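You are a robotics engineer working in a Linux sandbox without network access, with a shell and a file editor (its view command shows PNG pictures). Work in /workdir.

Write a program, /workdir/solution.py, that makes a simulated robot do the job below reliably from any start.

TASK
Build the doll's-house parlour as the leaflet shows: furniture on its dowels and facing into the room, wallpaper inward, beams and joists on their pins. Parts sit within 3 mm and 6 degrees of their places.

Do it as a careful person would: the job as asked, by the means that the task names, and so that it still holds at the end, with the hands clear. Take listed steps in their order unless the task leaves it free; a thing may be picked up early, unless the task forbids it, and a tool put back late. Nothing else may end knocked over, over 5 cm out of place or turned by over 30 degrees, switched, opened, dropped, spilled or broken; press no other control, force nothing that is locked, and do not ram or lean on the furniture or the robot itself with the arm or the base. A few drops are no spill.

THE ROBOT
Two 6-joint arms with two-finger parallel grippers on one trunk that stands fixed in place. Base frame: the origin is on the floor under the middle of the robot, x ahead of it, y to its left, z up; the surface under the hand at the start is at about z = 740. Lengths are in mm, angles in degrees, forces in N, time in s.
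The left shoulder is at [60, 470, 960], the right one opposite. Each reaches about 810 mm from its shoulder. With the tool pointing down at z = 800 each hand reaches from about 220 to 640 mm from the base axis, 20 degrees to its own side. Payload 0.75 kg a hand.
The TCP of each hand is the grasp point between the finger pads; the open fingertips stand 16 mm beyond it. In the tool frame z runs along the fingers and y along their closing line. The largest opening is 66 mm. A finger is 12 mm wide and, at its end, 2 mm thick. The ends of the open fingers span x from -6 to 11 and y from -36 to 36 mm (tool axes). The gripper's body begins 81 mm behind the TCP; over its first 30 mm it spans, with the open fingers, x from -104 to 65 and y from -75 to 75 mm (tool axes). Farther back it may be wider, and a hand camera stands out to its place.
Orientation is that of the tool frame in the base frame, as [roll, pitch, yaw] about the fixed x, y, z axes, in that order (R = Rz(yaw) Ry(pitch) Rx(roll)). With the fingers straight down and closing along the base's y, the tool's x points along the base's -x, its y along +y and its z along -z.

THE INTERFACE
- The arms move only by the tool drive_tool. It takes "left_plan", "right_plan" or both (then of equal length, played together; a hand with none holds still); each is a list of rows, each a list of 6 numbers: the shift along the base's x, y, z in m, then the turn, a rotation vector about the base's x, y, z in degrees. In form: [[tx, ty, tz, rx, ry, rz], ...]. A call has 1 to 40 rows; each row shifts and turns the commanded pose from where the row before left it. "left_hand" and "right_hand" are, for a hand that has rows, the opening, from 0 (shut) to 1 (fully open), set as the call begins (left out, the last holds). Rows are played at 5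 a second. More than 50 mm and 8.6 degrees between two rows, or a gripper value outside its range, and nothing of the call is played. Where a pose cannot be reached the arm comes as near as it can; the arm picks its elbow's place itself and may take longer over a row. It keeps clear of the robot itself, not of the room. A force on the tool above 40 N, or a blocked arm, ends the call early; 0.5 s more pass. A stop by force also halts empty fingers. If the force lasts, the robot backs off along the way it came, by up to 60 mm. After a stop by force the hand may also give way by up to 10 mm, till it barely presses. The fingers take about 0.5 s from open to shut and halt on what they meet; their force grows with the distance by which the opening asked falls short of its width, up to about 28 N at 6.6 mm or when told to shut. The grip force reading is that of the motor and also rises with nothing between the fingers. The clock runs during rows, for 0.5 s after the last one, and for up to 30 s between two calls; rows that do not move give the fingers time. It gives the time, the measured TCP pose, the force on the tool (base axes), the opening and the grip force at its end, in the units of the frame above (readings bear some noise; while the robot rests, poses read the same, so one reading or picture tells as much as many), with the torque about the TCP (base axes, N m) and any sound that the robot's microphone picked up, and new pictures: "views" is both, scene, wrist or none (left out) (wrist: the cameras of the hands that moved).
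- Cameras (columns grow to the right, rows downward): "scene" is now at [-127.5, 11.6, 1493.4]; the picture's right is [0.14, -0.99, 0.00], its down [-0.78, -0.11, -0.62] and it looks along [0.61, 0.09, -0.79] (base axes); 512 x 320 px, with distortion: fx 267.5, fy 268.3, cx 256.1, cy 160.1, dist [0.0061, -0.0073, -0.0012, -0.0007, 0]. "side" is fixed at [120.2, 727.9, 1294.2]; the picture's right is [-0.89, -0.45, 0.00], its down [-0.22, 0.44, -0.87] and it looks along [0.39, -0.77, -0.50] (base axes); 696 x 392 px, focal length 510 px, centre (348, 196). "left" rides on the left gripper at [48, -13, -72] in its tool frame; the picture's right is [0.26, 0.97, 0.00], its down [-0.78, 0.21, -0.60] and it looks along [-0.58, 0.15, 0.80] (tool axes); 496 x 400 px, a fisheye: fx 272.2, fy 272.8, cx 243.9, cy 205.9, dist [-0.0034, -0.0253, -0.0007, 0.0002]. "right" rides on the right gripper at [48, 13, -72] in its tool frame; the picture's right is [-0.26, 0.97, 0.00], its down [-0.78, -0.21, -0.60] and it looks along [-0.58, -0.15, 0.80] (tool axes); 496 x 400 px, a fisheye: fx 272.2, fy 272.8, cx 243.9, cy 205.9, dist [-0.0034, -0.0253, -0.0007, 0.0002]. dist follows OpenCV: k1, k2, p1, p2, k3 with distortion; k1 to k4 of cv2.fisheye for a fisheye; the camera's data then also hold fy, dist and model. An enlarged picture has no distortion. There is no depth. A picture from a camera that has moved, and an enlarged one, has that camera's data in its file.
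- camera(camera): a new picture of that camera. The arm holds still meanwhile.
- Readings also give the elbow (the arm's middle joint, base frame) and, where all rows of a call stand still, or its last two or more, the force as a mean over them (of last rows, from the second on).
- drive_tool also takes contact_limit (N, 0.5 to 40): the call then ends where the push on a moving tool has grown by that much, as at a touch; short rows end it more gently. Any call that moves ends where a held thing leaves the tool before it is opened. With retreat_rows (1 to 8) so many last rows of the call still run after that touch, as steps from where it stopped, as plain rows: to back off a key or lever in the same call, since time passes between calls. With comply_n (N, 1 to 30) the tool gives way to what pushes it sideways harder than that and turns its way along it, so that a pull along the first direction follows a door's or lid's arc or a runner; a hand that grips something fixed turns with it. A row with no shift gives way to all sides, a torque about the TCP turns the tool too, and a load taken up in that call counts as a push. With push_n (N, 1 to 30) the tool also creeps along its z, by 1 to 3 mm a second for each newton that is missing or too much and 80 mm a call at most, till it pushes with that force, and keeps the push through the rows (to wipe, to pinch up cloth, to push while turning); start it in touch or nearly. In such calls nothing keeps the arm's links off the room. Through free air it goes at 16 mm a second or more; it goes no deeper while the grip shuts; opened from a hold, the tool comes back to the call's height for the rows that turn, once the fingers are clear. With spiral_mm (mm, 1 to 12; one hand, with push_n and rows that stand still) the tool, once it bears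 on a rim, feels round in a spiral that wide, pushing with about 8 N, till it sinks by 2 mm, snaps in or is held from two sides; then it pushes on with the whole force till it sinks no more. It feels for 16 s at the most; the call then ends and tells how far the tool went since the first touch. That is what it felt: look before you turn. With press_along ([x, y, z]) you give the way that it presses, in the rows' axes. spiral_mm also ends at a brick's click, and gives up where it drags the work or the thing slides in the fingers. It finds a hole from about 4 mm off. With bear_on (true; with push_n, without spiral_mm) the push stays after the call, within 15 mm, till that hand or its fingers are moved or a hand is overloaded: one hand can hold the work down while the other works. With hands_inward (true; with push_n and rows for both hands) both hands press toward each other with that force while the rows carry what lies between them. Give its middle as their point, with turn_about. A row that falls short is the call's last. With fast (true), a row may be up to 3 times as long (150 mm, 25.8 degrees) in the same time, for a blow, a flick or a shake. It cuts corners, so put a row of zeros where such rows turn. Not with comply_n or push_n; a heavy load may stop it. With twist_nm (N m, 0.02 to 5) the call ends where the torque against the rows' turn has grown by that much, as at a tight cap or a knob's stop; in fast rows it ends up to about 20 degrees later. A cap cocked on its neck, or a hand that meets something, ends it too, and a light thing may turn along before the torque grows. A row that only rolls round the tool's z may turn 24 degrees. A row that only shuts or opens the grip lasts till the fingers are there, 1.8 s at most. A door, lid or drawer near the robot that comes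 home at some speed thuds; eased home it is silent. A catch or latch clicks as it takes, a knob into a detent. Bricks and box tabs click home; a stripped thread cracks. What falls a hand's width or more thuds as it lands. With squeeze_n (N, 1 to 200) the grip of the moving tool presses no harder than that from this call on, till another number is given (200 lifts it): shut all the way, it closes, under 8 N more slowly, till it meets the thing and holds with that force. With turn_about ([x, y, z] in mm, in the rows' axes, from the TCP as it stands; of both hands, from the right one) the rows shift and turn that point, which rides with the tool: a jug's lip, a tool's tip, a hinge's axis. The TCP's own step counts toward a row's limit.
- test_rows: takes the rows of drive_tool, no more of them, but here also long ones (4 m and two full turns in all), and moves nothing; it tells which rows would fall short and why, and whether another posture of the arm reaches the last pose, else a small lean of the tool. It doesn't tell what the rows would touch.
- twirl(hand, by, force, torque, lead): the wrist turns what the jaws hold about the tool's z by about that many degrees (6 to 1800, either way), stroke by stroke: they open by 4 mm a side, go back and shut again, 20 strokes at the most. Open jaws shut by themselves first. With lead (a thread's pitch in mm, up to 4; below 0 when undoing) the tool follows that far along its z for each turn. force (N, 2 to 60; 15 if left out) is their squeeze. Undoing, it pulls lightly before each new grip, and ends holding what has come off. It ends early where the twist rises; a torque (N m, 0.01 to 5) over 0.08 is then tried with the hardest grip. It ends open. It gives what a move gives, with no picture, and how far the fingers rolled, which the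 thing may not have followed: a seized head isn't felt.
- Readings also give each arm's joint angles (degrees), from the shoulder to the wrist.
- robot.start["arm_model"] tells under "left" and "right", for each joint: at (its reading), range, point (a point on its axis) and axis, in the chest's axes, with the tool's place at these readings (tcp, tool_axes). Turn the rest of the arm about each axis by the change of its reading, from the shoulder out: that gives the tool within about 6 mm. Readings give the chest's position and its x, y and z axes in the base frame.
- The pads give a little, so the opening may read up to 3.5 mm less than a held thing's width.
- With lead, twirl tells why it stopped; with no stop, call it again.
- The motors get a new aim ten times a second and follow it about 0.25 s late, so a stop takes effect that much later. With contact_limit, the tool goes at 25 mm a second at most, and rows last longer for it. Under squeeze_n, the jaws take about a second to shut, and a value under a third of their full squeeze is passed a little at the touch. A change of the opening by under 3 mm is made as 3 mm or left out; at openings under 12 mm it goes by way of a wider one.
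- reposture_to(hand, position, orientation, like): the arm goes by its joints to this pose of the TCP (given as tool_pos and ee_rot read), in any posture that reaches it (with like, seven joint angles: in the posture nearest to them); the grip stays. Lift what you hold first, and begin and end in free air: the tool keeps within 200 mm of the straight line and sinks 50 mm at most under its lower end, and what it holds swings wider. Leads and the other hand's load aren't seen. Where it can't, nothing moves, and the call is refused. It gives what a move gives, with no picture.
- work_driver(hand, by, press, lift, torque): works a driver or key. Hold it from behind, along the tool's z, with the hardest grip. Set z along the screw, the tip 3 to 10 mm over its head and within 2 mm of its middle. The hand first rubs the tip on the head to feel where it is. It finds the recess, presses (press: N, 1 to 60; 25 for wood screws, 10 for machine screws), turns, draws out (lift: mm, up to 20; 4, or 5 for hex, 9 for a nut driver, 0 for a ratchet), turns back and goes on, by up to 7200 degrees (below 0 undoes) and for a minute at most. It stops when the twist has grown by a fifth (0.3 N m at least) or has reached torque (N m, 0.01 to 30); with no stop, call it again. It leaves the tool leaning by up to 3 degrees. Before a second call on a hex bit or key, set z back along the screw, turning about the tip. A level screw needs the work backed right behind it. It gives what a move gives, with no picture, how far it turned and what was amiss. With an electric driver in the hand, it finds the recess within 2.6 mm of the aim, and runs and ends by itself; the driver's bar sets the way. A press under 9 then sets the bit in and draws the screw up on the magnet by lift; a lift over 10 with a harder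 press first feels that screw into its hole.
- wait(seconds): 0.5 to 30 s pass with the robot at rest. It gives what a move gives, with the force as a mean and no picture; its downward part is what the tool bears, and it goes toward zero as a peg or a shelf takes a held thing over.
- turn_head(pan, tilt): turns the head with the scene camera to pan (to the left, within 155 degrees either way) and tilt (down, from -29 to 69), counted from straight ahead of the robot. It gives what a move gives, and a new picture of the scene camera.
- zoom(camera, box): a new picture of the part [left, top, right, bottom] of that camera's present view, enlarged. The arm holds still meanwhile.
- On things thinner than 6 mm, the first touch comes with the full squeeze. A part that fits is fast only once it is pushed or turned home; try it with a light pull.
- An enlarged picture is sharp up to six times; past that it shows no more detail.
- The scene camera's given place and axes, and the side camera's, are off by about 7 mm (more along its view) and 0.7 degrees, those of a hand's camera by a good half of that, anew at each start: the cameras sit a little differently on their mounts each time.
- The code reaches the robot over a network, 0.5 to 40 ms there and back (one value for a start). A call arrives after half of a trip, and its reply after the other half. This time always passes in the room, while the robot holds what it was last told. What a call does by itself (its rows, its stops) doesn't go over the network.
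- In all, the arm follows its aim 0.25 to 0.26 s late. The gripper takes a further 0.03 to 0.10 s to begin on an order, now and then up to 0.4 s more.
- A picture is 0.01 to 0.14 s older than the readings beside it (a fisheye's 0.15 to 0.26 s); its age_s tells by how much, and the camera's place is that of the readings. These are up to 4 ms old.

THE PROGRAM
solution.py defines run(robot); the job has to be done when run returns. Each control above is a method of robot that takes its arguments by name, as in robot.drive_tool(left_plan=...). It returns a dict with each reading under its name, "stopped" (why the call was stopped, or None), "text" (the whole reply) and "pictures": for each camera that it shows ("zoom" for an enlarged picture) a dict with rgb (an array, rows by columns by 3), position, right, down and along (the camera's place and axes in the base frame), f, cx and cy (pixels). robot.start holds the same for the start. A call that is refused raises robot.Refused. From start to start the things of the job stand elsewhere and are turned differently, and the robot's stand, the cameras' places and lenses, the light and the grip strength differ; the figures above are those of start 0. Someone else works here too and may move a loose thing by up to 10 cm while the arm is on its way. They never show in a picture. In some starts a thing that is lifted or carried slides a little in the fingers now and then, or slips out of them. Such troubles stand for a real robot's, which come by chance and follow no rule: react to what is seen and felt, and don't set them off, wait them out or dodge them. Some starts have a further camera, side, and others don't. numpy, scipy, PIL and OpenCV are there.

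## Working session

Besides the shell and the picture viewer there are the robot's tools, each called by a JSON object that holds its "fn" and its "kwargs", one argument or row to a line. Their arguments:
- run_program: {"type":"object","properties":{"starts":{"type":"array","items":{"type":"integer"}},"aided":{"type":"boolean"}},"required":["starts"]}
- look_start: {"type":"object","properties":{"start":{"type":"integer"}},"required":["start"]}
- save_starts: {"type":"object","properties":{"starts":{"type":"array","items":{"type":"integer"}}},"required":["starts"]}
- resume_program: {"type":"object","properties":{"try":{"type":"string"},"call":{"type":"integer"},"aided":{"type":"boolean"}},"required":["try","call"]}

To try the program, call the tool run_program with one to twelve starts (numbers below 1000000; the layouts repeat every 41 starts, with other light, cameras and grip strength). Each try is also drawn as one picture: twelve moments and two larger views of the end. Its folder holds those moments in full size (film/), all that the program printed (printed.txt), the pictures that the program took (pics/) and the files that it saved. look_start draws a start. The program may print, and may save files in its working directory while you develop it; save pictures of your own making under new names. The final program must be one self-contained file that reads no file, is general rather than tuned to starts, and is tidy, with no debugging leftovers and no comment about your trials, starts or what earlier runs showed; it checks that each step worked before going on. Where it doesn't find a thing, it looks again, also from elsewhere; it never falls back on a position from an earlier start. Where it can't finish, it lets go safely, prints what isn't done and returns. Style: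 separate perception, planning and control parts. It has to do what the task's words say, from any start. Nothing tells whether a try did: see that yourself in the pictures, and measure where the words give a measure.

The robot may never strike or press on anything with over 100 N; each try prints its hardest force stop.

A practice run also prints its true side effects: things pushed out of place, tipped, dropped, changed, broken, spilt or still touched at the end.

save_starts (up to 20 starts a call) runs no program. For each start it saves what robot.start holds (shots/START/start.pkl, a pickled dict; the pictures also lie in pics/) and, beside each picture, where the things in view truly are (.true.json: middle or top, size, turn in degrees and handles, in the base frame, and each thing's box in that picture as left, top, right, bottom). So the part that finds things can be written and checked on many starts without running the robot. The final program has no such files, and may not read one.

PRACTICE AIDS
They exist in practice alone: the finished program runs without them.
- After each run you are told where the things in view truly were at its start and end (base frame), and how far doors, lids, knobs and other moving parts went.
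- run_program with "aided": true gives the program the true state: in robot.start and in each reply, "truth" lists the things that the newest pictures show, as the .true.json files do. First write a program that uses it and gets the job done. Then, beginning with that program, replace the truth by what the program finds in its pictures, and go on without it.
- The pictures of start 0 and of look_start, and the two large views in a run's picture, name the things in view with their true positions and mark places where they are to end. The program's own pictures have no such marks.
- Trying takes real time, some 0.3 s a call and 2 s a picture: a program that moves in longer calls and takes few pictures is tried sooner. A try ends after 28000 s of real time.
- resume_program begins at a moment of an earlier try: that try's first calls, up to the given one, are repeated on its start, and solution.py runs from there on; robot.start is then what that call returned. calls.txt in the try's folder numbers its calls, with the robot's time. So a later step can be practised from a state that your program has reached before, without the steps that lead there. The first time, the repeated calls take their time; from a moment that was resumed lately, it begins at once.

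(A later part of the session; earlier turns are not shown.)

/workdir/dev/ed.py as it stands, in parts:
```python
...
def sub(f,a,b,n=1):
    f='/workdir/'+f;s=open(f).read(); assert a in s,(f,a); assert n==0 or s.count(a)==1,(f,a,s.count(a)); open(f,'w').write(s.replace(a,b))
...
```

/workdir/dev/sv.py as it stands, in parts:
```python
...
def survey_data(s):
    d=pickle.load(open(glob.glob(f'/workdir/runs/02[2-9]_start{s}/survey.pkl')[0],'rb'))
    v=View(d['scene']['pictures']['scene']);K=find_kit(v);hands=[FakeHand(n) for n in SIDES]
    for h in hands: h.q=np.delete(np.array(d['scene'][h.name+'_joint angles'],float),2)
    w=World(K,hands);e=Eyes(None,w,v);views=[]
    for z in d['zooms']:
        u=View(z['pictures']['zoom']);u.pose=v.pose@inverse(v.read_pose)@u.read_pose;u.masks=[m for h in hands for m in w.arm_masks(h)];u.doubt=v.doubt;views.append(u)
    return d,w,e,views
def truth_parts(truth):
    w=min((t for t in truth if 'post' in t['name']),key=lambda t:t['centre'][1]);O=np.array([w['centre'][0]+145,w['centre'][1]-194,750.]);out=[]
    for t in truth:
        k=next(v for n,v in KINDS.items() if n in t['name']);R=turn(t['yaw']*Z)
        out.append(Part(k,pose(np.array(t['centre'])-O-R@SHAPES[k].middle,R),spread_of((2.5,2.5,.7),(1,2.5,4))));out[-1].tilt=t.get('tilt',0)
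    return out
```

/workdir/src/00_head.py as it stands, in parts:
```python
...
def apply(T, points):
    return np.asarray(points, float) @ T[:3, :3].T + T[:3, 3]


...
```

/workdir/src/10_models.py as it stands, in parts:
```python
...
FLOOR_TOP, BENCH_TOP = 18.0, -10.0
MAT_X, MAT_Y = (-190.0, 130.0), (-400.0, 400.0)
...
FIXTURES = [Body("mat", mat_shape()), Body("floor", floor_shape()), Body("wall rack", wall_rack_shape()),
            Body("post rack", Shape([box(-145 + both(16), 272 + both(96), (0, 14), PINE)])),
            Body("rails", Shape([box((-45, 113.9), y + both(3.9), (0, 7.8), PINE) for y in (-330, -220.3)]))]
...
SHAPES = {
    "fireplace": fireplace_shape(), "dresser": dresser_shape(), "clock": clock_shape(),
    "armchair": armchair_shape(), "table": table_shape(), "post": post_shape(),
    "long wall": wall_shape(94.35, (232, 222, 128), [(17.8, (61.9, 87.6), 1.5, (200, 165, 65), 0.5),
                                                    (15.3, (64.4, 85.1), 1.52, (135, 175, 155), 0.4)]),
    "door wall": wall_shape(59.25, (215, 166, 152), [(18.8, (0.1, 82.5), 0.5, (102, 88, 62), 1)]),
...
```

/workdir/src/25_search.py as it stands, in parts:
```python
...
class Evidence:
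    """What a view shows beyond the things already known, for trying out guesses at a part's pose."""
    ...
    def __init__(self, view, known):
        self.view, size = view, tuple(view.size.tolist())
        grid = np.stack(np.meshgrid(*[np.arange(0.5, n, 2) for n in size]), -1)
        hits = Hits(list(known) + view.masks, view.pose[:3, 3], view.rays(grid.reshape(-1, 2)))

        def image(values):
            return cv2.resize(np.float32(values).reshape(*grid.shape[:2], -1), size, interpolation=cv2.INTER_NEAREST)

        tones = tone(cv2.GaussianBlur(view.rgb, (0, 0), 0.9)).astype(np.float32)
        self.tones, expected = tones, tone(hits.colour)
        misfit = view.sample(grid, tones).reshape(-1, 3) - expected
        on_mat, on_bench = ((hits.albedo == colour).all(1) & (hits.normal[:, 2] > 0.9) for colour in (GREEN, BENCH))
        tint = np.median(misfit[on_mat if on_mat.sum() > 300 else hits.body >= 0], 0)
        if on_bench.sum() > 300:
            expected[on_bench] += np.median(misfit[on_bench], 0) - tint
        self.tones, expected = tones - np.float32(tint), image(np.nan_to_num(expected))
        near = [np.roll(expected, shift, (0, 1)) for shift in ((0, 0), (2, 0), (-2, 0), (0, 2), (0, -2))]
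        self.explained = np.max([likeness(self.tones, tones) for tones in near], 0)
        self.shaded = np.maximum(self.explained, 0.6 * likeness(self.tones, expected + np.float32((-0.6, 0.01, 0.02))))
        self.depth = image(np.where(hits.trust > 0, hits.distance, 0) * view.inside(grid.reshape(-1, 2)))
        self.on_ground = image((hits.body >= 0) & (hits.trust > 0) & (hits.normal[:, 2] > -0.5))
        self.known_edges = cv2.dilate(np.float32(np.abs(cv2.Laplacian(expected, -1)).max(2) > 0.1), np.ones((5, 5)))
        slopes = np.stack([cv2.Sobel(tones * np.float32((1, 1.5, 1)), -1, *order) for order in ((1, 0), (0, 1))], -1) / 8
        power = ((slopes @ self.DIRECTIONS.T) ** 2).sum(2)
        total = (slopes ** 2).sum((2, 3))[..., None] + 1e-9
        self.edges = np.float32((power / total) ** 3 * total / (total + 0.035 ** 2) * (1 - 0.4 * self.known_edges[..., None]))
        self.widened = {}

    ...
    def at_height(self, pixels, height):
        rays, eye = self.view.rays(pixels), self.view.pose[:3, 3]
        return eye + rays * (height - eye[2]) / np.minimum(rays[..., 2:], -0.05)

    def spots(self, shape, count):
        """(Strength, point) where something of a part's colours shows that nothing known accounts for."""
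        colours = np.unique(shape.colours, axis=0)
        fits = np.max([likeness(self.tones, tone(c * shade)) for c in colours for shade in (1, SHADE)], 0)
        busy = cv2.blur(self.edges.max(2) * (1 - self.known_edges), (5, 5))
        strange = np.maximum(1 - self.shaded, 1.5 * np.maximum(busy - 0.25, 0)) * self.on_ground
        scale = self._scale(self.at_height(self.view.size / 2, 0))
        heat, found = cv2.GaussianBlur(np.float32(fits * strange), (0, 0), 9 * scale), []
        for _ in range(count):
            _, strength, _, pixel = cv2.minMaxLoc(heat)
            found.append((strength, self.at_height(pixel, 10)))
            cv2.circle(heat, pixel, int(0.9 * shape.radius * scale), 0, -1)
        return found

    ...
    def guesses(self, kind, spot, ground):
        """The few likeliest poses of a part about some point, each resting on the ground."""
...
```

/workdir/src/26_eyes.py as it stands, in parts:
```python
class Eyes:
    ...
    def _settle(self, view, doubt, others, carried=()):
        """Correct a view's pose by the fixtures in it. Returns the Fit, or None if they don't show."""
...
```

```bash
cd /workdir; cat src/40_hand.py src/42_moves.py src/44_job.py
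```

```text
# ======================================================================================
# Control: one arm
# ======================================================================================

class Trouble(Exception):
    """A step did not go as planned."""


class Hand:
    """Drives one arm, making up for its joints' sag and friction."""

    def __init__(self, link, name):
        self.link, self.name, self.side = link, name, SIDES[name]
        self.command = None
        self.slack = np.zeros((6, 2))
        self.slack_doubt = np.tile(np.diag([0.15, 0.07]) ** 2, (6, 1, 1))
        self.read(link.robot.start)

    def read(self, reply):
        """Take the joint angles, refined by the finer reading of the tool's pose."""
        q = np.delete(np.array(reply[self.name + "_joint angles"], float), 2)
        self.read_tool = pose(reply[self.name + "_tool_pos"], Rotation.from_euler(
            "xyz", reply[self.name + "_ee_rot"], degrees=True).as_matrix())
        weight = np.array([12, 12, 12, 20, 20, 20])
        J = joint_motions(self.side, q, self.read_tool[:3, 3]) * weight[:, None]
        miss = gap(forward(self.side, q), self.read_tool) * weight
        self.q = q + np.linalg.solve(J.T @ J + 20 ** 2 * np.eye(6), J.T @ miss)
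        self.opening = float(reply[self.name + "_opening"])
        self.force = np.array(reply[self.name + "_contact_force"], float)

    def _lead(self, q, heading):
        """How far the command has to lie beyond each joint to keep it moving that way (0: to rest)."""
        levers = gravity_levers(self.side, q)
        sag = levers @ (1.0, 0.55, 0.2) + levers[:, 2] * (0, 0, 0, 0.3, 0.1, 0)
        friction = np.array([0.34, 0.05 + 0.57 * abs(sag[1]), 0.33, 0.13, 0.13, 0.28])
        return -sag + heading * (friction + self.slack[:, 1])

    def _learn(self, miss, heading, travel):
        """Update the estimates of the command and of the friction by how far a move fell short."""
        self.slack_doubt[:, 0, 0] += (0.002 * min(travel, 60)) ** 2 + 0.02 ** 2
        self.slack_doubt[:, 1, 1] += (0.0006 * min(travel, 60)) ** 2
        h = np.c_[np.ones(6), heading] * np.abs(heading)[:, None]
        ph = np.einsum("jab,jb->ja", self.slack_doubt, h)
        gain = ph / ((ph * h).sum(1) + 0.08 ** 2)[:, None]
        self.slack_doubt -= gain[:, :, None] * ph[:, None]
        self.slack[:, 1] = np.clip(self.slack[:, 1] + gain[:, 1] * miss, -0.12, 0.3)
        self.command = forward(self.side, backward(self.side, self.command) - gain[:, 0] * miss)

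    def _lose_track(self):
        self.command = forward(self.side, self.q + self._lead(self.q, 0))
        self.slack_doubt[:, 0, 0] += 0.5 ** 2

    def _rows_to(self, goal):
        """Rows that take the command to a pose, in the steps of 0.1 mm and 0.01 degrees that the robot takes."""
        step, rows = gap(self.command, goal), []
        for left in range(int(max(np.linalg.norm(step[:3]) / 49, np.linalg.norm(step[3:]) / 8.5)) + 1, 0, -1):
            step = gap(self.command, goal) / left
            shift, angle = step[:3].round(1), step[3:].round(2)
            self.command = pose(self.command[:3, 3] + shift, turn(angle) @ self.command[:3, :3])
            rows.append([*(shift / 1000).round(4).tolist(), *angle.tolist()])
        return rows

    def swing_to(self, q):
        """Go by the joints, through free air, to a known command."""
        goal = forward(self.side, q + self._lead(q, 0))
        self.link.call("reposture_to", hand=self.name, position=goal[:3, 3].tolist(), like=np.insert(q, 2, 0).tolist(),
                       orientation=Rotation.from_matrix(goal[:3, :3]).as_euler("xyz", degrees=True).tolist())
        self.command = goal

    def follow(self, postures, free=True, settle=2, opening=None, look=False, **options):
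        """Play postures (as readings), one a row. Free says that nothing is expected to touch."""
        if self.command is None:
            self._lose_track()
        postures = np.reshape(postures, (-1, 6))
        commands, heading, anchor, start = [], np.zeros(6), self.q.copy(), self.q.copy()
        for index, q in enumerate(postures):
            ahead = postures[min(index + 2, len(postures) - 1)] - anchor
            heading = np.where(np.abs(ahead) > (0.02, 0.04, 0.04, 0.05, 0.05, 0.1), np.sign(ahead), heading)
            heading = np.where(np.abs(q - anchor) > 0.1, np.sign(q - anchor), heading)
            anchor = np.where(heading * (q - anchor) > 0, q, anchor)
            commands.append(q + self._lead(q, heading))
        if commands:
            commands += [commands[-1]] * settle + [postures[-1] + self._lead(postures[-1], 0)]
        rows = [row for c in commands for row in self._rows_to(forward(self.side, c))] or [[0.0] * 6] * settle
        if opening is not None:
            options[self.name + "_hand"] = float(np.clip(opening / FULL_OPENING, 0, 1))
        for chunk in np.array_split(np.arange(len(rows)), (len(rows) + 39) // 40):
            views = "wrist" if look and chunk[-1] == len(rows) - 1 else "none"
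            reply = self.link.call("drive_tool", views=views, **{self.name + "_plan": [rows[k] for k in chunk]}, **options)
            if reply["stopped"]:
                self._lose_track()
                raise Trouble(f"the {self.name} arm stopped: {reply['stopped']}")
            if "out of reach" in reply["text"]:
                free = False
        if free and commands:
            self._learn((postures[-1] - self.q) * (np.abs(self.q - start) > 0.04), heading, np.linalg.norm(self.q - start))
        return reply


class Link:
    """The robot, and the latest of its readings."""

    def __init__(self, robot):
        self.robot, self.listeners = robot, []

    def call(self, control, **arguments):
        try:
            reply = getattr(self.robot, control)(**arguments)
        except self.robot.Refused as refusal:
            raise Trouble(f"{control} was refused: {refusal}") from None
        if "left_tool_pos" in reply:
            for listener in self.listeners:
                listener(reply)
        return reply


# ======================================================================================
# Control: moves in the kit frame
# ======================================================================================

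def rest_pose(side):
    """Where a hand waits, in the base frame: out to its side, pointing down."""
    return pose((330, 480 * side, 1040), np.diag([-1.0, 1, -1]))


class Mover:
    def __init__(self, world, planner, eyes):
        self.world, self.planner, self.eyes = world, planner, eyes

    def _readings(self, hand, tools):
        return [self.world.reckoning.readings(hand.side, tool) for tool in tools]

    def _route(self, hand, tool, opening=None):
        """Tool poses, one a row, that lead round all obstacles, and their clearances; or None."""
        space = self.planner.space(hand, opening=max(hand.opening, opening or 0))
        goal = space.joints(tool)
        if not space.reaches(goal, -1) or space.clearance(goal)[0] < 0.5:
            return None
        found = space.route(space.joints(self.world.tool(hand)), goal)
        if found is None:
            return None
        way, clear = found
        rows = np.r_[0, np.cumsum(np.maximum(space.strides(way) / pace_for(clear[1:]), np.abs(np.diff(way, axis=0)).max(1) / 9))]
        marks = np.linspace(0, rows[-1], int(rows[-1]) + 2)[1:]
        return space.tools(np.array([np.interp(marks, rows, joint) for joint in way.T]).T), np.interp(marks, rows, clear)

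    def travel(self, hand, tool, opening=None, look=False):
        """Take a hand to a pose. The other hand makes way if it has to; before narrows it stops to look."""
        route, other = self._route(hand, tool, opening), self.world.other(hand)
        if route is None and not self.world.load(other) and not self.resting(other):
            self.rest(other)
            route = self._route(hand, tool, opening)
        if route is None:
            raise Trouble(f"no clear way for the {hand.name} hand")
        way, clear = route
        roomy = np.flatnonzero(clear > 17)
        if len(roomy) > 3 and clear[roomy[-1]:].min() < 12 and hand in self.eyes.mounts:
            self.eyes.from_hand(hand, hand.follow(self._readings(hand, way[:roomy[-1] + 1]), opening=opening, look=True))
            way = way[roomy[-1] + 1:]
        return hand.follow(self._readings(hand, way), opening=opening, look=look)

    def resting(self, hand):
        return np.linalg.norm(gap(hand.read_tool, rest_pose(hand.side))) < 30

    def rest(self, hand):
        if not self.resting(hand):
            route = self._route(hand, inverse(self.world.reckoning.kit) @ rest_pose(hand.side))
            if route is None:
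                raise Trouble(f"no clear way back for the {hand.name} hand")
            hand.follow(self._readings(hand, route[0]))

    def glide(self, hand, *tools, step=5, **options):
        """Go straight from pose to pose, by step mm a row."""
        way = [self.world.tool(hand)]
        for tool in tools:
            start, count = way[-1], int(np.linalg.norm(gap(way[-1], tool) * (1, 1, 1, 2, 2, 2)) / step) + 1
            way += [blend(start, tool, (k + 1) / count) for k in range(count)]
        return hand.follow(self._readings(hand, way[1:]), **options)

    def carry(self, part, *poses, **options):
        """Glide so that a held part goes through some poses."""
        return self.glide(part.holder, *[at @ inverse(part.grip) for at in poses], **options)

    @staticmethod
    def open_to(hand, opening, look=False, **options):
        return hand.follow([], opening=opening, settle=4, look=look, **options)

    @staticmethod
    def relax(hand):
        """Take the spring out of an arm that bears on something."""
        hand.follow([hand.q], free=False, settle=0)


# ======================================================================================
# Control: the steps of the job
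# ======================================================================================

STANDING = spread_of((2.5, 2.5, 0.7), (1, 1, 4))


class Builder:
    def __init__(self, link, world, eyes):
        self.link, self.world, self.eyes = link, world, eyes
        self.planner = Planner(world)
        self.mover = Mover(world, self.planner, eyes)
        self.random = np.random.default_rng(0)

    def warm_up(self, hand):
        """Let a hand see its own fingers and the floor from two sides, to learn its errors."""
        def looking(x, y, z, heading, tilt):
            return pose((x, y * hand.side, z), turn(-heading * hand.side * Z) @ turn(-tilt * Y) @ np.diag([-1.0, 1, -1]))

        replies = [self.mover.travel(hand, looking(-75, 75, 200, 30, 25), FULL_OPENING, look=True)]
        replies += [self.mover.open_to(hand, opening, look=True) for opening in (40, 18)]
        self.eyes.calibrate(hand, replies)
        self.eyes.from_hand(hand, replies[-1])
        self.eyes.from_hand(hand, self.mover.travel(hand, looking(-100, 130, 210, 70, 35), 50, look=True))

    def _in_fingers(self, hand, slide, pivot, firm=1.0):
        """Covariance of a part's pose between the pads, which it may have slid along."""
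        tool = self.world.tool(hand)
        axes = np.kron(np.eye(2), tool[:3, :3])
        return repivot(axes @ spread_of((slide, 0.6 * firm, slide), (firm, 1.5 * slide, firm)) @ axes.T, apply(tool, PAD), pivot)

    def _close_on(self, part, hold):
        """Bring the open fingers round a part, by sight, and shut them."""
        hand, mover = hold.hand, self.mover
        reply = mover.travel(hand, part.pose @ hold.grasp @ pose(-STAND_OFF * Z), hold.opening, look=True)
        for back, doubt in ((14, 1), (0, 0.3), (0, 0.15), (0, 0.15)):
            views = [self.eyes.from_hand(hand, reply)]
            if part.holder:
                prior = spread_of(2.5, 2) * doubt
                views.append(self.eyes.from_hand(part.holder)) if doubt == 1 else None
            else:
                prior = part.doubt * doubt
                views.append(self.eyes.from_head(apply(part.pose, part.shape.points))) if doubt == 1 else None
            if not self.eyes.measure(part, views, prior) and doubt == 1:
                raise Trouble(f"the {part.name} is not where it was")
            goal = part.pose @ hold.grasp @ pose(-back * Z)
            if (np.abs((inverse(goal) @ self.world.tool(hand))[:3, 3]) < (1.8, 1.3, 1.8)).all():
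                break
            reply = mover.glide(hand, goal, look=True)
        mover.open_to(hand, 0)
        mover.open_to(hand, 0)
        if not hold.width - 5 < hand.opening < hold.width + 4.5:
            mover.open_to(hand, hold.opening)
            mover.glide(hand, self.world.tool(hand) @ pose(-STAND_OFF * Z))
            raise Trouble(f"the fingers missed the {part.name}")

    def _seat_in_fingers(self, part, hold):
        """Reckon that the pads have squared and centred the part."""
        grip = inverse(self.world.tool(hold.hand)) @ part.pose
        face = grip[:3, :3] @ hold.grasp[:3, 1]
        square = motion(np.r_[0, 0, 0, np.degrees(np.cross(face, Y))], PAD) @ grip
        part.width = hold.width
        part.holder, part.grip = hold.hand, shifted(square, -apply(square, hold.grasp[:3, 3] + hold.grasp[:3, :3] @ PAD)[1] * Y)
        self.world.refresh()

    def pick(self, part, hold):
        self._close_on(part, hold)
        self._seat_in_fingers(part, hold)
        part.place = None
        tool = self.world.tool(hold.hand)
        self.mover.glide(hold.hand, shifted(tool, 14 * Z), shifted(tool, 28 * Z) @ pose(-4 * Z), step=4, free=False)

    def pass_over(self, part, hold, meeting):
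        giver, width, mover = part.holder, part.width, self.mover
        mover.travel(giver, meeting @ inverse(part.grip))
        self._close_on(part, hold)
        self._seat_in_fingers(part, hold)
        mover.open_to(giver, width + PLAY - 4)
        views = [self.eyes.from_hand(giver, mover.glide(giver, self.world.tool(giver) @ pose(-45 * Z), step=7, look=True)),
                 self.eyes.from_hand(hold.hand)]
        self.eyes.measure(part, views, self._in_fingers(hold.hand, 1.5, part.middle))

    def _watch(self, part, slide, reply=None):
        hand = part.holder
        views = [self.eyes.from_hand(hand, reply), self.eyes.from_hand(self.world.other(hand)),
                 self.eyes.from_head(apply(part.pose, part.shape.points))]
        self.eyes.measure(part, views, self._in_fingers(hand, slide, part.middle))
        return views

    def fit(self, part, place):
        hand, mover = part.holder, self.mover
        watcher = self.world.other(hand)
        _, seat, early = self.planner.finish(part, place)

        def above(height):
            return shifted(seat, height * Z)

        reply = mover.travel(hand, above(place.entry + HOVER + 8) @ inverse(part.grip), look=True)
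        views = [self.eyes.from_hand(hand, reply), self.eyes.from_head(apply(part.pose, part.shape.points))]
        self.eyes.measure(part, views, self._in_fingers(hand, 2.5, part.middle))
        tools = [above(height) @ inverse(part.grip) @ pose(-back * Z) for height, back in ((early, 0), (early, 30), (place.entry, 0))]
        focus = apply(above(place.entry + 12), (0, 0, part.shape.low[2]))
        vantages = self.planner.vantages(watcher, focus, tools)
        if vantages:
            mover.travel(watcher, self.eyes.best_vantage(watcher, vantages, part, views), FULL_OPENING)
        self._watch(part, 2)
        for attempt in range(14):
            reply = mover.carry(part, above(place.entry + HOVER - 1), look=attempt % 3 == 0)
            if attempt % 3 == 0:
                self._watch(part, 0.8, reply)
            for _ in range(4):
                if np.linalg.norm(gap(seat, part.pose)[:2]) < 0.7:
                    break
                mover.carry(part, above(place.entry + HOVER - 2))
            mover.carry(part, above(place.entry - 6), step=3, free=False)
            if part.pose[2, 3] < seat[2, 3] + place.entry - 2.5:
                break
        else:
            raise Trouble(f"the {part.name} does not go in")
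        reply = mover.carry(part, above(early - 4 * (not early)), step=5, free=False, look=True)
        self._watch(part, 1, reply)
        mover.relax(hand)
        mover.open_to(hand, part.width + 7)
        part.holder, part.pose, part.place, place.part = None, seat, place, part
        tool = self.world.tool(hand)
        reply = mover.glide(hand, shifted(tool, Z) @ pose(-14 * Z), shifted(tool, 4 * Z) @ pose(-36 * Z), look=True)
        views = [self.eyes.from_hand(hand, reply), self.eyes.from_hand(watcher)]
        self.eyes.measure(part, views, spread_of((1, 1, 2), 1.5))

    def bring(self, part, place):
        for _ in range(5):
            if part.holder and np.isfinite(self.planner.finish(part, place)[0]):
                return self.fit(part, place)
            plan = self.planner.plan(part, place)
            if plan is None:
                raise Trouble(f"no way to bring the {part.name} to its place")
            _, holds, meetings = plan
            if part.holder:
                self.pass_over(part, holds[1], meetings[0])
            else:
                self.pick(part, holds[0])
```

```bash
cd /workdir; for f in dev/spy.py dev/state.py dev/x4.py dev/x5.py dev/res.sh dev/lg.sh dev/lib.py dev/ed.py dev/p1.py dev/sv.py dev/s3.py; do echo "=== $f"; cat $f; done
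```

```text
=== dev/spy.py

# ---------------- development aids ----------------
import pickle,time,os,traceback
np.set_printoptions(precision=2,suppress=True,linewidth=190)
_log=open('log.txt','w');_S={'n':0,'t':0,'calls':0};os.makedirs('ov',exist_ok=True)
def log(*a): print(*a,file=_log,flush=True)
KINDS={'fireplace':'fireplace','dresser':'dresser','clock':'clock','armchair':'armchair','table':'table','post':'post','long wall':'long wall','door':'door wall','window':'window wall','beam':'beam','joist':'joist'}
def _draw(view,outs):
    im=(255*(view.rgb[...,::-1].clip(0,255)/255)**.6).astype(np.uint8);im=cv2.resize(im,None,fx=1.5,fy=1.5,interpolation=cv2.INTER_CUBIC)
    for o in outs:
        if not len(o): continue
        o.search(4);pl,su=o.match(np.zeros(len(o)),0.8)
        for q,s in zip(o.pixels,su): cv2.circle(im,tuple(np.rint(((q+.5)*1.5-.5)*4).astype(int)),3,(0,255,0) if s>0.5 else (0,0,255),-1,cv2.LINE_AA,2)
    return im
def _wrap(cls,name,after=None,before=None):
    f=getattr(cls,name)
    def g(*a,**k):
        st=before(*a,**k) if before else None
        r=f(*a,**k)
        if after: after(r,st,*a,**k)
        return r
    setattr(cls,name,g)
def _call(r,st,s,control,**k):
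    _S['t']=r.get('time',_S['t']);_S['calls']+=1;_S['last']=r
    x=[l for l in r['text'].split('\n') if not any(l.startswith(p) for p in('time','left_','right_','left joints','right joints','chest','head pan'))]
    if control=='drive_tool' and any('pic' not in l for l in x): log('   TEXT',[l for l in x if 'pic' not in l])
_wrap(Link,'call',_call)
def _fh(r,st,s,h,*a,**k):
    d=gap(st,s.world.tool(h));sd=np.sqrt(np.diag(r.doubt))
    if np.abs(d[:3]).max()>1.2 or sd[:3].max()>.45: log('    look',h.name[0],d,'sd',sd)
_wrap(Eyes,'from_hand',_fh,lambda s,h,*a,**k:s.world.tool(h))
def _ms(f,st,s,part,views,doubt=None):
    _S['n']+=1;n=_S['n']
    log('   measure#%d'%n,part.name,'d',gap(st,part.pose),f and ('sh %.2f'%f.share,np.round(f.counts).astype(int).tolist()),f and np.sqrt(np.diag(f.covariance)),'at',part.pose[:3,3],'lean %.1f yaw %.1f'%(lean_of(part.pose),yaw_of(part.pose)))
    ims=[_draw(v,[s._outline(v,part)]) for v in views];H=max(i.shape[0] for i in ims)
    cv2.imwrite('ov/%03d.jpg'%n,np.hstack([np.pad(i,((0,H-i.shape[0]),(0,0),(0,0))) for i in ims]),[1,88])
_wrap(Eyes,'measure',_ms,lambda s,part,*a,**k:part.pose)
_wrap(Mover,'travel',lambda r,st,s,h,T,*a,**k:log('  travel',h.name[0],'err',gap(T,s.world.tool(h)),'q',h.q.round(),'t %.0f c%d'%(_S['t'],_S['calls'])))
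_wrap(Mover,'glide',lambda r,st,s,h,*T,**k:log('  glide',h.name[0],'by',gap(st,T[-1])[:3].round(1),'err',gap(T[-1],s.world.tool(h)),'F',h.force,'op',h.opening),lambda s,h,*a,**k:s.world.tool(h))
_wrap(Builder,'_close_on',lambda r,st,s,p,h:log(' closed',h.hand.name,h.width,h.hand.opening,'c%d'%_S['calls']))
def gdesc(h,P=np.eye(4)):
    T=P@h.grasp;z=T[:3,2];return '%s w%.0f at%s tilt%.0f az%.0f'%(h.hand.name[0],h.width,apply(h.grasp,PAD).round().astype(int),np.degrees(np.arccos(-z[2])),np.degrees(np.arctan2(z[1],z[0])))
_wrap(Planner,'plan',lambda r,st,s,p,pl:log(' plan',p.name,r and (round(r[0],1),[gdesc(h,p.pose if k==0 else pl.pose) for k,h in enumerate(r[1])]),'%.1fs'%(time.time()-st)),lambda *a:time.time())
_wrap(Builder,'fit',lambda r,st,s,p,pl:log(' FITTED',p.name,(p.pose[:3,3]-pl.pose[:3,3]),'lean %.1f'%lean_of(p.pose),'t %.0f c%d'%(_S['t'],_S['calls'])),lambda s,p,pl:log(' fit',p.name,pl.pose[:3,3],'c%d'%_S['calls']))
def truth_parts(truth):
    w=min((t for t in truth if 'post' in t['name']),key=lambda t:t['centre'][1]);O=np.array([w['centre'][0]+145,w['centre'][1]-194,750.]);out=[]
    for t in truth:
        k=next(v for n,v in KINDS.items() if n in t['name']);R=turn(t['yaw']*Z)
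        out.append(Part(k,pose(np.array(t['centre'])-O-R@SHAPES[k].middle,R),STANDING+spread_of(0,(0,2*('wall' in k),0))))
    return out

def dump(B,steps):
    os.makedirs('st',exist_ok=True);pickle.dump(pack(B,steps),open('st/%d.pkl'%_S['calls'],'wb'))
def resumed(link,steps):
    if 'arm_model' in link.robot.start and link.robot.start.get('time',1)==0: return None
    run_,call=open('/workdir/dev/resume.txt').read().split();_S['calls']=int(call)
    return unpack(pickle.load(open('/workdir/runs/%s/st/%s.pkl'%(run_,call),'rb')),link,steps)
_ot=Mover.open_to
def _ot2(hand,opening,*a,**k):
    r=_ot(hand,opening,*a,**k);log('  open',hand.name[0],round(opening,1),'->',hand.opening,'grip',r[hand.name+'_gripper_force'],'F',hand.force);return r
Mover.open_to=staticmethod(_ot2)
=== dev/state.py

# ---------------- dump and restore of the program's state ----------------
def pack(B,steps):
    w=B.world;places=[p for s in steps for p in s];vd=lambda v:{k:x for k,x in v.__dict__.items() if k not in('masks',)}
    return dict(reck=w.reckoning.__dict__,hands=[{k:x for k,x in h.__dict__.items() if k!='link'} for h in w.hands],
      parts=[{**{k:x for k,x in p.__dict__.items() if k not in('shape','holder','place')},'holder':p.holder and p.holder.name,'place':places.index(p.place) if p.place else None} for p in w.parts],
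      head=vd(B.eyes.head_view),mounts=[B.eyes.mounts.get(h) for h in w.hands],lenses=[vd(B.eyes.lenses[h]) if h in B.eyes.lenses else None for h in w.hands])
def unpack(d,link,steps):
    def mk(cls,x): o=cls.__new__(cls);o.__dict__.update(x);return o
    hands=[mk(Hand,{**h,'link':link}) for h in d['hands']];w=World(d['reck']['first_kit'],hands);w.reckoning.__dict__.update(d['reck'])
    places=[p for s in steps for p in s]
    for x in d['parts']:
        p=Part(x['name'],x['pose'],x['doubt']);p.__dict__.update(x);p.holder=next((h for h in hands if h.name==x['holder']),None)
        p.place=None if x['place'] is None else places[x['place']]
        if p.place: p.place.part=p
        w.parts.append(p)
    e=Eyes(link,w,mk(View,{**d['head'],'masks':[]}))
    for h,m,l in zip(hands,d['mounts'],d['lenses']):
        if l: e.mounts[h],e.lenses[h]=m,mk(View,{**l,'masks':[]})
    if link: link.listeners+=[h.read for h in hands]+[w.refresh]
    return Builder(link,w,e)
=== dev/x4.py
def run(robot):
    link=Link(robot);steps=leaflet_steps();B=resumed(link,steps)
    if B is None:
        hands=[Hand(link,n) for n in SIDES]
        for h in hands: link.listeners.append(h.read)
        for h in hands: h.swing_to(backward(h.side,rest_pose(h.side)))
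        r=link.call('turn_head',pan=0,tilt=46);v=View(r['pictures']['scene']);K=find_kit(v)
        w=World(K,hands);link.listeners.append(w.refresh);w.parts=truth_parts(r['truth']);B=Builder(link,w,Eyes(link,w,v))
        for h in hands: B.warm_up(h);B.mover.rest(h)
    w=B.world
    try:
      for step in steps:
        for place in step:
            if place.part: continue
            dump(B,steps)
            held=[p for p in w.parts if p.holder]
            opts=[(B.planner.plan(p,place),p) for p in w.parts if p.name==place.kind and not p.place][:2] if not held else [((0,),held[0])]
            opts=[o for o in opts if o[0]]
            if not opts or any(not s.part for s in place.supports): log('SKIP',place.kind);continue
            p=min(opts,key=lambda o:o[0][0])[1];log('PART',p.name,'c%d'%_S['calls'])
            B.bring(p,place)
      for h in w.hands: B.mover.rest(h)
    except Exception: log(traceback.format_exc());dump(B,steps);log('c%d'%_S['calls'])
=== dev/x5.py
def run(robot):
    link=Link(robot);hands=[Hand(link,n) for n in SIDES]
    for h in hands: link.listeners.append(h.read)
    for h in hands: h.swing_to(backward(h.side,rest_pose(h.side)))
    link.call('wait',seconds=2)
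    r=link.call('turn_head',pan=0,tilt=46);v=View(r['pictures']['scene']);K=find_kit(v)
    w=World(K,hands);e=Eyes(link,w,v);out={'scene':r,'zooms':[]}
    link.listeners.clear()
    def z(pts):
        e.from_head(np.array(pts,float));out['zooms'].append(_S['last'])
    for ys in ((-650,-100),(-270,270),(100,650)): z(brick((-240,150),ys,(0,60)))
    for p in truth_parts(r['truth']):
        if p.name in('fireplace','dresser','clock','armchair','table'): z(p.middle+np.array(brick(both(40),both(40),both(30))))
    z(brick((-50,120),(-390,-160),(0,20)));z(brick((-165,100),(175,370),(0,120)))
    pickle.dump(out,open('survey.pkl','wb'))
=== dev/res.sh
#!/bin/sh
cd /workdir; echo "$(basename runs/$1_*) $2" > dev/resume.txt; ./build.sh dev/spy.py dev/state.py dev/x4.py
=== dev/lg.sh
#!/bin/sh
cd /workdir; cat runs/$1_*/log.txt | cut -c1-190 | grep -v "^  File\|^    ~\|^    r=f" | sed 's/np.float64//g; s/  */ /g; s/\[ /[/g; s/ \]/]/g'
=== dev/lib.py
import sys,glob,pickle,time,os,json
sys.path.insert(0,'/workdir/dev')
for _f in sorted(glob.glob('/workdir/src/*.py')): exec(compile(open(_f).read(),_f,'exec'))
from mont import mont
from truth import things
np.set_printoptions(precision=2,suppress=True,linewidth=170)
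def origin(s):
    w=[t for t in things(s) if 'post' in t['name']]
    return pose((w[0]['centre'][0]+145,w[0]['centre'][1]-194,750))
def start(s): return pickle.load(open(f'/workdir/shots/{s}/start.pkl','rb'))
def draw(view,outs,scale=2):
    im=cv2.resize(view.rgb[...,::-1].clip(0,255).astype(np.uint8),None,fx=scale,fy=scale,interpolation=cv2.INTER_CUBIC)
    for o in outs:
        if not len(o): continue
        o.search(4);pl,su=o.match(np.zeros(len(o)),0.8)
        for q,s in zip(o.pixels,su):
            cv2.circle(im,tuple(np.rint(((q+.5)*scale-.5)*4).astype(int)),3,(0,255,0) if s>0.5 else (0,0,255),-1,cv2.LINE_AA,2)
    return im
gam=lambda im:(255*(im/255.)**0.6).astype(np.uint8)
KINDS={'fireplace':'fireplace','dresser':'dresser','clock':'clock','armchair':'armchair','table':'table','post':'post','long wall':'long wall','door':'door wall','window':'window wall','beam':'beam','joist':'joist'}
def pointing(az,tilt,roll=0): return turn(az*Z)@turn(-tilt*Y)@np.diag([-1.,1,-1])@turn(roll*Z)
class FakeHand:
    def __init__(s,n):
        s.name,s.side,s.opening=n,SIDES[n],66;s.q=backward(s.side,pose((330,480*s.side,1040),pointing(0,0)))
def fake_world(s):
    K=origin(s);w=World(K,[FakeHand(n) for n in SIDES])
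    for t in things(s):
        k=next(v for n,v in KINDS.items() if n in t['name']);R=turn(t['yaw']*Z)
        w.parts.append(Part(k,pose(np.array(t['centre'])-K[:3,3]-R@SHAPES[k].middle,R),spread_of(2,2)))
    return w
def gdesc(h,P=np.eye(4)):
    T=P@h.grasp;z=T[:3,2];return '%s w%.0f at%s tilt%.0f az%.0f'%(h.hand.name[0],h.width,apply(h.grasp,PAD).round().astype(int),np.degrees(np.arccos(-z[2])),np.degrees(np.arctan2(z[1],z[0])))
exec(open('/workdir/dev/state.py').read())
def load(run,call=None):
    run=glob.glob('/workdir/runs/%03d_*'%run)[0];call=call or max(int(f[:-4]) for f in os.listdir(run+'/st'));steps=leaflet_steps()
    return unpack(pickle.load(open('%s/st/%d.pkl'%(run,call),'rb')),None,steps),steps
=== dev/ed.py
import re
def sub(f,a,b,n=1):
    f='/workdir/'+f;s=open(f).read(); assert a in s,(f,a); assert n==0 or s.count(a)==1,(f,a,s.count(a)); open(f,'w').write(s.replace(a,b))
def between(f,a,b,new):
    """replace from the start of a up to (not including) b"""
    f='/workdir/'+f;s=open(f).read();i=s.index(a);j=s.index(b,i+1) if b else len(s);open(f,'w').write(s[:i]+new+s[j:])
=== dev/p1.py
from lib import *
for s in map(int,sys.argv[1:]):
    w=fake_world(s);pl=Planner(w);print('start',s,origin(s)[:2,3])
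    for step in leaflet_steps():
        for place in step:
            t=time.time();opts=[(pl.plan(p,place),p) for p in w.parts if p.name==place.kind and not p.place][:2]
            ok=[o for o in opts if o[0]]
            if ok:
                (c,ch,me),p=min(ok,key=lambda o:o[0][0]);P=p.pose
                p.holder=ch[-1].hand;p.grip=inverse(ch[-1].grasp);p.width=ch[-1].width;fc,at,early=pl.finish(p,place);p.holder=None
                print(' %-11s %.1f'%(place.kind,c),gdesc(ch[0],P),'|',len(ch),'|',gdesc(ch[-1],at),'early',early,[m[:3,3].round().tolist() for m in me],'%.1fs'%(time.time()-t))
            else: p=opts[0][1];print(' ',place.kind,'FAIL',[np.isfinite(pl.picking(h,p)).sum() for h in w.hands],[np.isfinite(pl._finishing(h,p,place)).sum() for h in w.hands])
            p.pose=place.pose;p.place=place;place.part=p
=== dev/sv.py
from lib import *
class FakeLink:
    def __init__(s,d): s.d=d;s.n=0
def survey_data(s):
    d=pickle.load(open(glob.glob(f'/workdir/runs/02[2-9]_start{s}/survey.pkl')[0],'rb'))
    v=View(d['scene']['pictures']['scene']);K=find_kit(v);hands=[FakeHand(n) for n in SIDES]
    for h in hands: h.q=np.delete(np.array(d['scene'][h.name+'_joint angles'],float),2)
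    w=World(K,hands);e=Eyes(None,w,v);views=[]
    for z in d['zooms']:
        u=View(z['pictures']['zoom']);u.pose=v.pose@inverse(v.read_pose)@u.read_pose;u.masks=[m for h in hands for m in w.arm_masks(h)];u.doubt=v.doubt;views.append(u)
    return d,w,e,views
def truth_parts(truth):
    w=min((t for t in truth if 'post' in t['name']),key=lambda t:t['centre'][1]);O=np.array([w['centre'][0]+145,w['centre'][1]-194,750.]);out=[]
    for t in truth:
        k=next(v for n,v in KINDS.items() if n in t['name']);R=turn(t['yaw']*Z)
        out.append(Part(k,pose(np.array(t['centre'])-O-R@SHAPES[k].middle,R),spread_of((2.5,2.5,.7),(1,2.5,4))));out[-1].tilt=t.get('tilt',0)
    return out
=== dev/s3.py
from sv import *
for k in SHAPES: t=time.time();print(k,len(RESTING_TURNS[k]),end='; ')
print()
ims=[];L=[]
for s in map(int,sys.argv[1:]):
    d,w,e,views=survey_data(s);T=truth_parts(d['scene']['truth']);w.parts=[p for p in T if p.name not in('fireplace','dresser','armchair','table')]
    for v in views: e._settle(v,e.head_view.doubt,w.parts+v.masks)
    for kind in ('fireplace','armchair','table','dresser'):
        t=time.time();tp=next(p for p in T if p.name==kind)
        sp=sorted([x for v in views[:3] for x in Evidence(v,FIXTURES+w.parts).spots(SHAPES[kind],4)],key=lambda x:-x[0])
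        dist=[np.linalg.norm(e.head_view.project(x[1])-e.head_view.project(tp.middle))*3.5 for x in sp];k=int(np.argmax(np.array(dist)<32))
        t1=time.time()
        v=min(views[3:],key=lambda v:np.linalg.norm(v.project(tp.middle)-v.size/2));ev=Evidence(v,FIXTURES+w.parts)
        G=ev.guesses(kind,sp[k][1],FIXTURES);t2=time.time();p=Part(kind,G[0][1],None);w.parts.append(p);out=[]
        for sc,at in G:
            p.pose=at;f=e.measure(p,[v],spread_of((2,2,.8),(2,2,4)));out.append((ev.test(p.shape,p.pose)[0] if f else -1,p.pose,f.share if f else 0,sc))
        out.sort(key=lambda o:-o[0]);p.pose=out[0][1]
        print(s,kind,'spot',k,'%.0f'%dist[k],np.array([x[0] for x in sp[:3]]),'sc',np.array([o[0] for o in out if o is out[0] or difference(kind,o[1],p.pose)>7]),'sh %.2f'%out[0][2],'err',(p.middle-tp.middle).round(1),'lean %.0f/%.0f yaw %.0f'%(lean_of(p.pose),tp.tilt,wrap(yaw_of(p.pose)-yaw_of(tp.pose))),'%.1f %.1f %.1f'%(t1-t,t2-t1,time.time()-t2))
        c=v.project(p.middle).astype(int);im=draw(v,[e._outline(v,p)],2);ims.append(np.pad(im,((130,130),(130,130),(0,0)))[2*c[1]+10:2*c[1]+250,2*c[0]+10:2*c[0]+250]);L.append(s)
mont(ims,'../v/s3_%s.png'%sys.argv[1],8,.8,L)
```

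```bash
cd /workdir; ls runs/022_start8 runs/022_start8/pics | head -40; cat dev/mont.py dev/truth.py; ls shots/0 shots/0/pics
```

```text
runs/022_start8:
calls.txt
film
film.png
log.txt
ov
pics
printed.txt
solution.py
survey.pkl

runs/022_start8/pics:
000_left.json
000_left.png
000_right.json
000_right.png
000_scene.json
000_scene.png
000_side.json
000_side.png
005_scene.json
005_scene.png
006_zoom.json
006_zoom.png
007_zoom.json
007_zoom.png
008_zoom.json
008_zoom.png
009_zoom.json
009_zoom.png
010_zoom.json
010_zoom.png
011_zoom.json
011_zoom.png
012_zoom.json
012_zoom.png
013_zoom.json
013_zoom.png
014_zoom.json
014_zoom.png
import sys,cv2,numpy as np
def mont(files,out,cols=3,scale=1.0,labels=None):
    ims=[cv2.imread(f) if isinstance(f,str) else f for f in files]
    if scale!=1: ims=[cv2.resize(i,None,fx=scale,fy=scale,interpolation=cv2.INTER_AREA if scale<1 else cv2.INTER_CUBIC) for i in ims]
    h=max(i.shape[0] for i in ims);w=max(i.shape[1] for i in ims)
    rows=(len(ims)+cols-1)//cols
    M=np.zeros((rows*h,cols*w,3),np.uint8)
    for k,i in enumerate(ims):
        r,c=divmod(k,cols);M[r*h:r*h+i.shape[0],c*w:c*w+i.shape[1]]=i
        lab=labels[k] if labels else (files[k].split('/')[-1] if isinstance(files[k],str) else '')
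        cv2.putText(M,str(lab),(c*w+3,r*h+14),cv2.FONT_HERSHEY_SIMPLEX,0.45,(0,255,255),1)
    cv2.imwrite(out,M)
if __name__=='__main__':
    mont(sys.argv[4:],sys.argv[1],int(sys.argv[2]),float(sys.argv[3]))
import json,glob,pickle,sys
def things(s):
    out={}
    for f in glob.glob(f'/workdir/shots/{s}/pics/*.true.json'):
        for t in json.load(open(f))['things']:
            out[(t['name'],tuple(t['centre']))]=t
    return sorted(out.values(),key=lambda t:(t['name'],t['centre']))
if __name__=='__main__':
    for s in range(int(sys.argv[1]),int(sys.argv[2])):
        d=pickle.load(open(f'/workdir/shots/{s}/start.pkl','rb'))
        print('==',s,list(d['pictures']),d['left_tool_pos'],d['right_tool_pos'],d['head pan, tilt'],d['pictures']['scene']['position'],d['chest position'])
        for t in things(s):
            print('   ',t['name'],t['centre'],t['size'],t['yaw'],t['tilt'],t['foot_top_z'],{k:v for k,v in t.items() if k not in('name','centre','size','yaw','tilt','foot_top_z','box')} or '')
shots/0:
pics
start.pkl

shots/0/pics:
000_left.json
000_left.png
000_left.true.json
000_right.json
000_right.png
000_right.true.json
000_scene.json
000_scene.png
000_scene.true.json
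000_side.json
000_side.png
000_side.true.json
```

View /workdir/start0/pics/000_side.png

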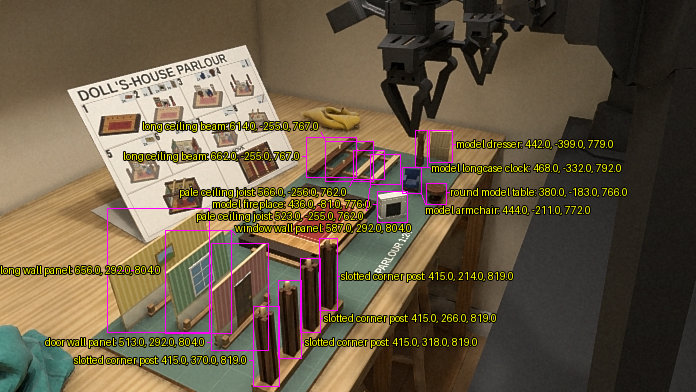

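```bash
cd /workdir; cat > /tmp/e.py <<'E'
import sys;sys.path.insert(0,'/workdir/dev')
from ed import *
sub('src/25_search.py','''        self.on_ground = image((hits.body >= 0) & (hits.trust > 0) & (hits.normal[:, 2] > -0.5))
''','''        ground = self.at_height(grid.reshape(-1, 2), BENCH_TOP)
        self.searched = image((hits.body >= 0) & (hits.trust > 0) & (ground[:, 0] < MAT_X[1] + 28))
''')
sub('src/25_search.py','* self.on_ground','* self.searched')
E
python /tmp/e.py; cat > dev/s5.py <<'E'
from sv import *
for s in map(int,sys.argv[1:]):
    d,w,e,views=survey_data(s);T=truth_parts(d['scene']['truth']);KK=('fireplace','armchair','table','clock','dresser');w.parts=[p for p in T if p.name not in KK]
    for v in views[:3]: e._settle(v,e.head_view.doubt,w.parts+v.masks)
    t=time.time();evs=[Evidence(v,FIXTURES+w.parts) for v in views[:3]];t0=time.time()-t
    for kind in KK:
        t=time.time();tp=next(p for p in T if p.name==kind)
        sp=sorted([(*x,ev) for ev in evs for x in ev.spots(SHAPES[kind],4)],key=lambda x:-x[0]);out=[]
        for st,pt,ev in sp[:4]:
            G=ev.guesses(kind,pt,FIXTURES);m=apply(G[0][1],SHAPES[kind].middle)
            near=min(T,key=lambda p:np.linalg.norm(p.middle-m));dd=np.linalg.norm(near.middle-m)
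            out.append('%.2f>%.2f %s'%(st,G[0][0],'**' if np.linalg.norm(tp.middle-m)<8 else near.name[:4] if dd<40 else str(m[:2].round().astype(int))))
        print(s,kind[:5],' | '.join(out),'%.1f %.1f'%(t0,time.time()-t),flush=True)
E
cd dev; export OMP_NUM_THREADS=1; (python s5.py 1 2 3 7 8 > /tmp/a.txt &  python s5.py 11 14 17 25 28 > /tmp/b.txt; wait); cat /tmp/a.txt /tmp/b.txt
```

```text
1 firep 0.83>3.26 ** | 0.82>3.23 ** | 0.77>3.29 ** | 0.70>3.28 ** 0.4 10.0
1 armch 0.92>1.83 tabl | 0.88>1.91 tabl | 0.84>2.34 ** | 0.83>2.63 ** 0.4 8.1
1 table 0.95>2.96 ** | 0.92>3.12 ** | 0.56>2.98 ** | 0.51>2.98 ** 0.4 2.9
1 clock 0.92>0.71 tabl | 0.89>0.75 tabl | 0.82>0.74 tabl | 0.80>0.74 tabl 0.4 7.3
1 dress 0.89>1.99 ** | 0.86>2.07 ** | 0.83>0.89 fire | 0.80>0.85 fire 0.4 12.2
2 firep 0.58>2.01 ** | 0.52>2.02 ** | 0.48>-0.23 dres | 0.45>1.11 [-277 -542] 0.3 10.9
2 armch 0.83>2.36 ** | 0.80>1.64 tabl | 0.77>1.72 tabl | 0.47>1.04 armc 0.3 7.1
2 table 0.94>2.75 ** | 0.90>2.95 ** | 0.52>2.76 ** | 0.51>2.80 ** 0.3 3.0
2 clock 0.81>0.16 tabl | 0.79>0.19 tabl | 0.61>1.19 ** | 0.57>0.67 fire 0.3 8.3
2 dress 0.69>1.26 ** | 0.58>0.74 fire | 0.52>0.76 fire | 0.52>1.27 ** 0.3 18.3
3 firep 0.91>3.14 ** | 0.89>3.16 ** | 0.88>3.14 ** | 0.74>3.15 ** 0.4 8.6
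3 armch 0.87>3.03 ** | 0.65>3.08 ** | 0.58>3.09 ** | 0.57>1.19 tabl 0.4 9.7
3 table 0.84>2.57 ** | 0.81>2.71 ** | 0.60>2.58 ** | 0.53>2.58 ** 0.4 2.6
3 clock 0.90>0.37 fire | 0.84>0.34 fire | 0.84>0.36 fire | 0.68>0.34 fire 0.4 8.6
3 dress 0.90>0.42 fire | 0.84>0.35 fire | 0.82>0.41 fire | 0.66>0.36 fire 0.4 13.7
7 firep 0.84>2.19 ** | 0.79>2.16 ** | 0.64>2.19 ** | 0.63>2.18 ** 0.4 10.5
7 armch 0.80>2.00 ** | 0.76>0.93 ** | 0.70>1.47 tabl | 0.52>1.99 ** 0.4 8.1
7 table 0.89>2.71 ** | 0.47>0.71 armc | 0.33>2.73 ** | 0.33>0.63 cloc 0.4 2.7
7 clock 0.83>0.64 fire | 0.78>0.65 fire | 0.72>0.37 tabl | 0.63>0.65 fire 0.4 6.8
7 dress 0.84>1.00 fire | 0.79>0.99 fire | 0.67>0.98 fire | 0.60>0.99 fire 0.4 11.3
8 firep 0.89>2.69 ** | 0.87>2.71 ** | 0.69>2.70 ** | 0.65>2.72 ** 0.3 8.3
8 armch 0.84>2.18 ** | 0.70>1.47 tabl | 0.67>1.51 tabl | 0.47>1.48 tabl 0.3 7.3
8 table 0.91>2.91 ** | 0.87>3.03 ** | 0.63>2.94 ** | 0.56>2.92 ** 0.3 3.7
8 clock 0.82>0.55 fire | 0.78>0.49 fire | 0.78>0.48 fire | 0.71>0.45 tabl 0.3 9.4
8 dress 0.82>0.76 fire | 0.78>0.77 fire | 0.78>0.59 fire | 0.50>0.60 fire 0.3 15.1
11 firep 0.49>-0.08 dres | 0.43>1.12 cloc | 0.34>2.90 ** | 0.33>2.87 ** 0.4 10.6
11 armch 0.85>1.55 tabl | 0.83>1.52 tabl | 0.57>1.51 tabl | 0.51>1.53 tabl 0.4 7.6
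11 table 0.85>2.38 ** | 0.84>2.48 ** | 0.64>2.38 ** | 0.60>2.53 ** 0.4 2.6
11 clock 0.86>0.50 tabl | 0.84>0.54 tabl | 0.57>1.24 ** | 0.50>-0.08 dres 0.4 7.1
11 dress 0.71>1.21 ** | 0.50>0.96 ** | 0.43>0.79 cloc | 0.43>0.84 [ 84 611] 0.4 13.3
14 firep 0.89>2.48 ** | 0.88>2.54 ** | 0.71>2.48 ** | 0.64>2.54 ** 0.3 8.8
14 armch 0.69>2.11 ** | 0.69>1.42 tabl | 0.67>1.44 tabl | 0.52>2.12 ** 0.3 5.9
14 table 0.89>2.61 ** | 0.87>2.66 ** | 0.48>0.93 armc | 0.39>2.60 ** 0.3 2.6
14 clock 0.87>0.40 fire | 0.86>0.40 fire | 0.70>0.42 [-190  -62] | 0.68>0.44 [-187  -61] 0.3 7.7
14 dress 0.97>2.38 ** | 0.97>2.38 ** | 0.87>0.65 fire | 0.86>0.60 fire 0.3 14.8
17 firep 0.85>2.78 ** | 0.81>2.77 ** | 0.80>2.79 ** | 0.63>2.80 ** 0.4 10.8
17 armch 0.90>1.78 tabl | 0.86>1.86 tabl | 0.86>2.35 ** | 0.47>0.69 [ -65 -390] 0.4 7.5
17 table 0.94>2.96 ** | 0.92>3.12 ** | 0.56>2.97 ** | 0.49>2.95 ** 0.4 2.8
17 clock 0.90>0.17 tabl | 0.87>0.18 tabl | 0.83>0.47 fire | 0.77>0.47 fire 0.4 7.3
17 dress 0.84>0.72 fire | 0.78>0.68 fire | 0.76>0.69 fire | 0.67>0.69 fire 0.4 13.0
25 firep 0.89>1.73 ** | 0.86>2.88 ** | 0.70>1.74 ** | 0.69>2.86 ** 0.4 10.6
25 armch 0.85>1.62 tabl | 0.80>1.66 tabl | 0.53>1.43 armc | 0.43>1.28 ** 0.4 9.2
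25 table 0.94>2.76 ** | 0.90>2.86 ** | 0.50>2.77 ** | 0.49>2.77 ** 0.4 2.9
25 clock 0.86>0.26 tabl | 0.84>0.42 fire | 0.82>0.25 tabl | 0.79>0.36 fire 0.4 6.8
25 dress 0.85>0.88 fire | 0.80>0.70 fire | 0.70>0.87 fire | 0.68>1.27 ** 0.4 12.3
28 firep 0.90>2.33 ** | 0.84>2.34 ** | 0.71>2.34 ** | 0.67>2.33 ** 0.3 9.6
28 armch 0.86>2.75 ** | 0.82>1.73 tabl | 0.80>1.75 tabl | 0.49>2.75 ** 0.3 7.4
28 table 0.95>2.96 ** | 0.91>3.07 ** | 0.54>2.96 ** | 0.54>2.97 ** 0.3 2.3
28 clock 0.90>0.56 fire | 0.84>0.17 tabl | 0.84>0.57 fire | 0.81>0.17 tabl 0.3 7.3
28 dress 0.90>0.86 fire | 0.84>0.82 fire | 0.67>0.85 fire | 0.60>0.86 fire 0.3 15.8
```

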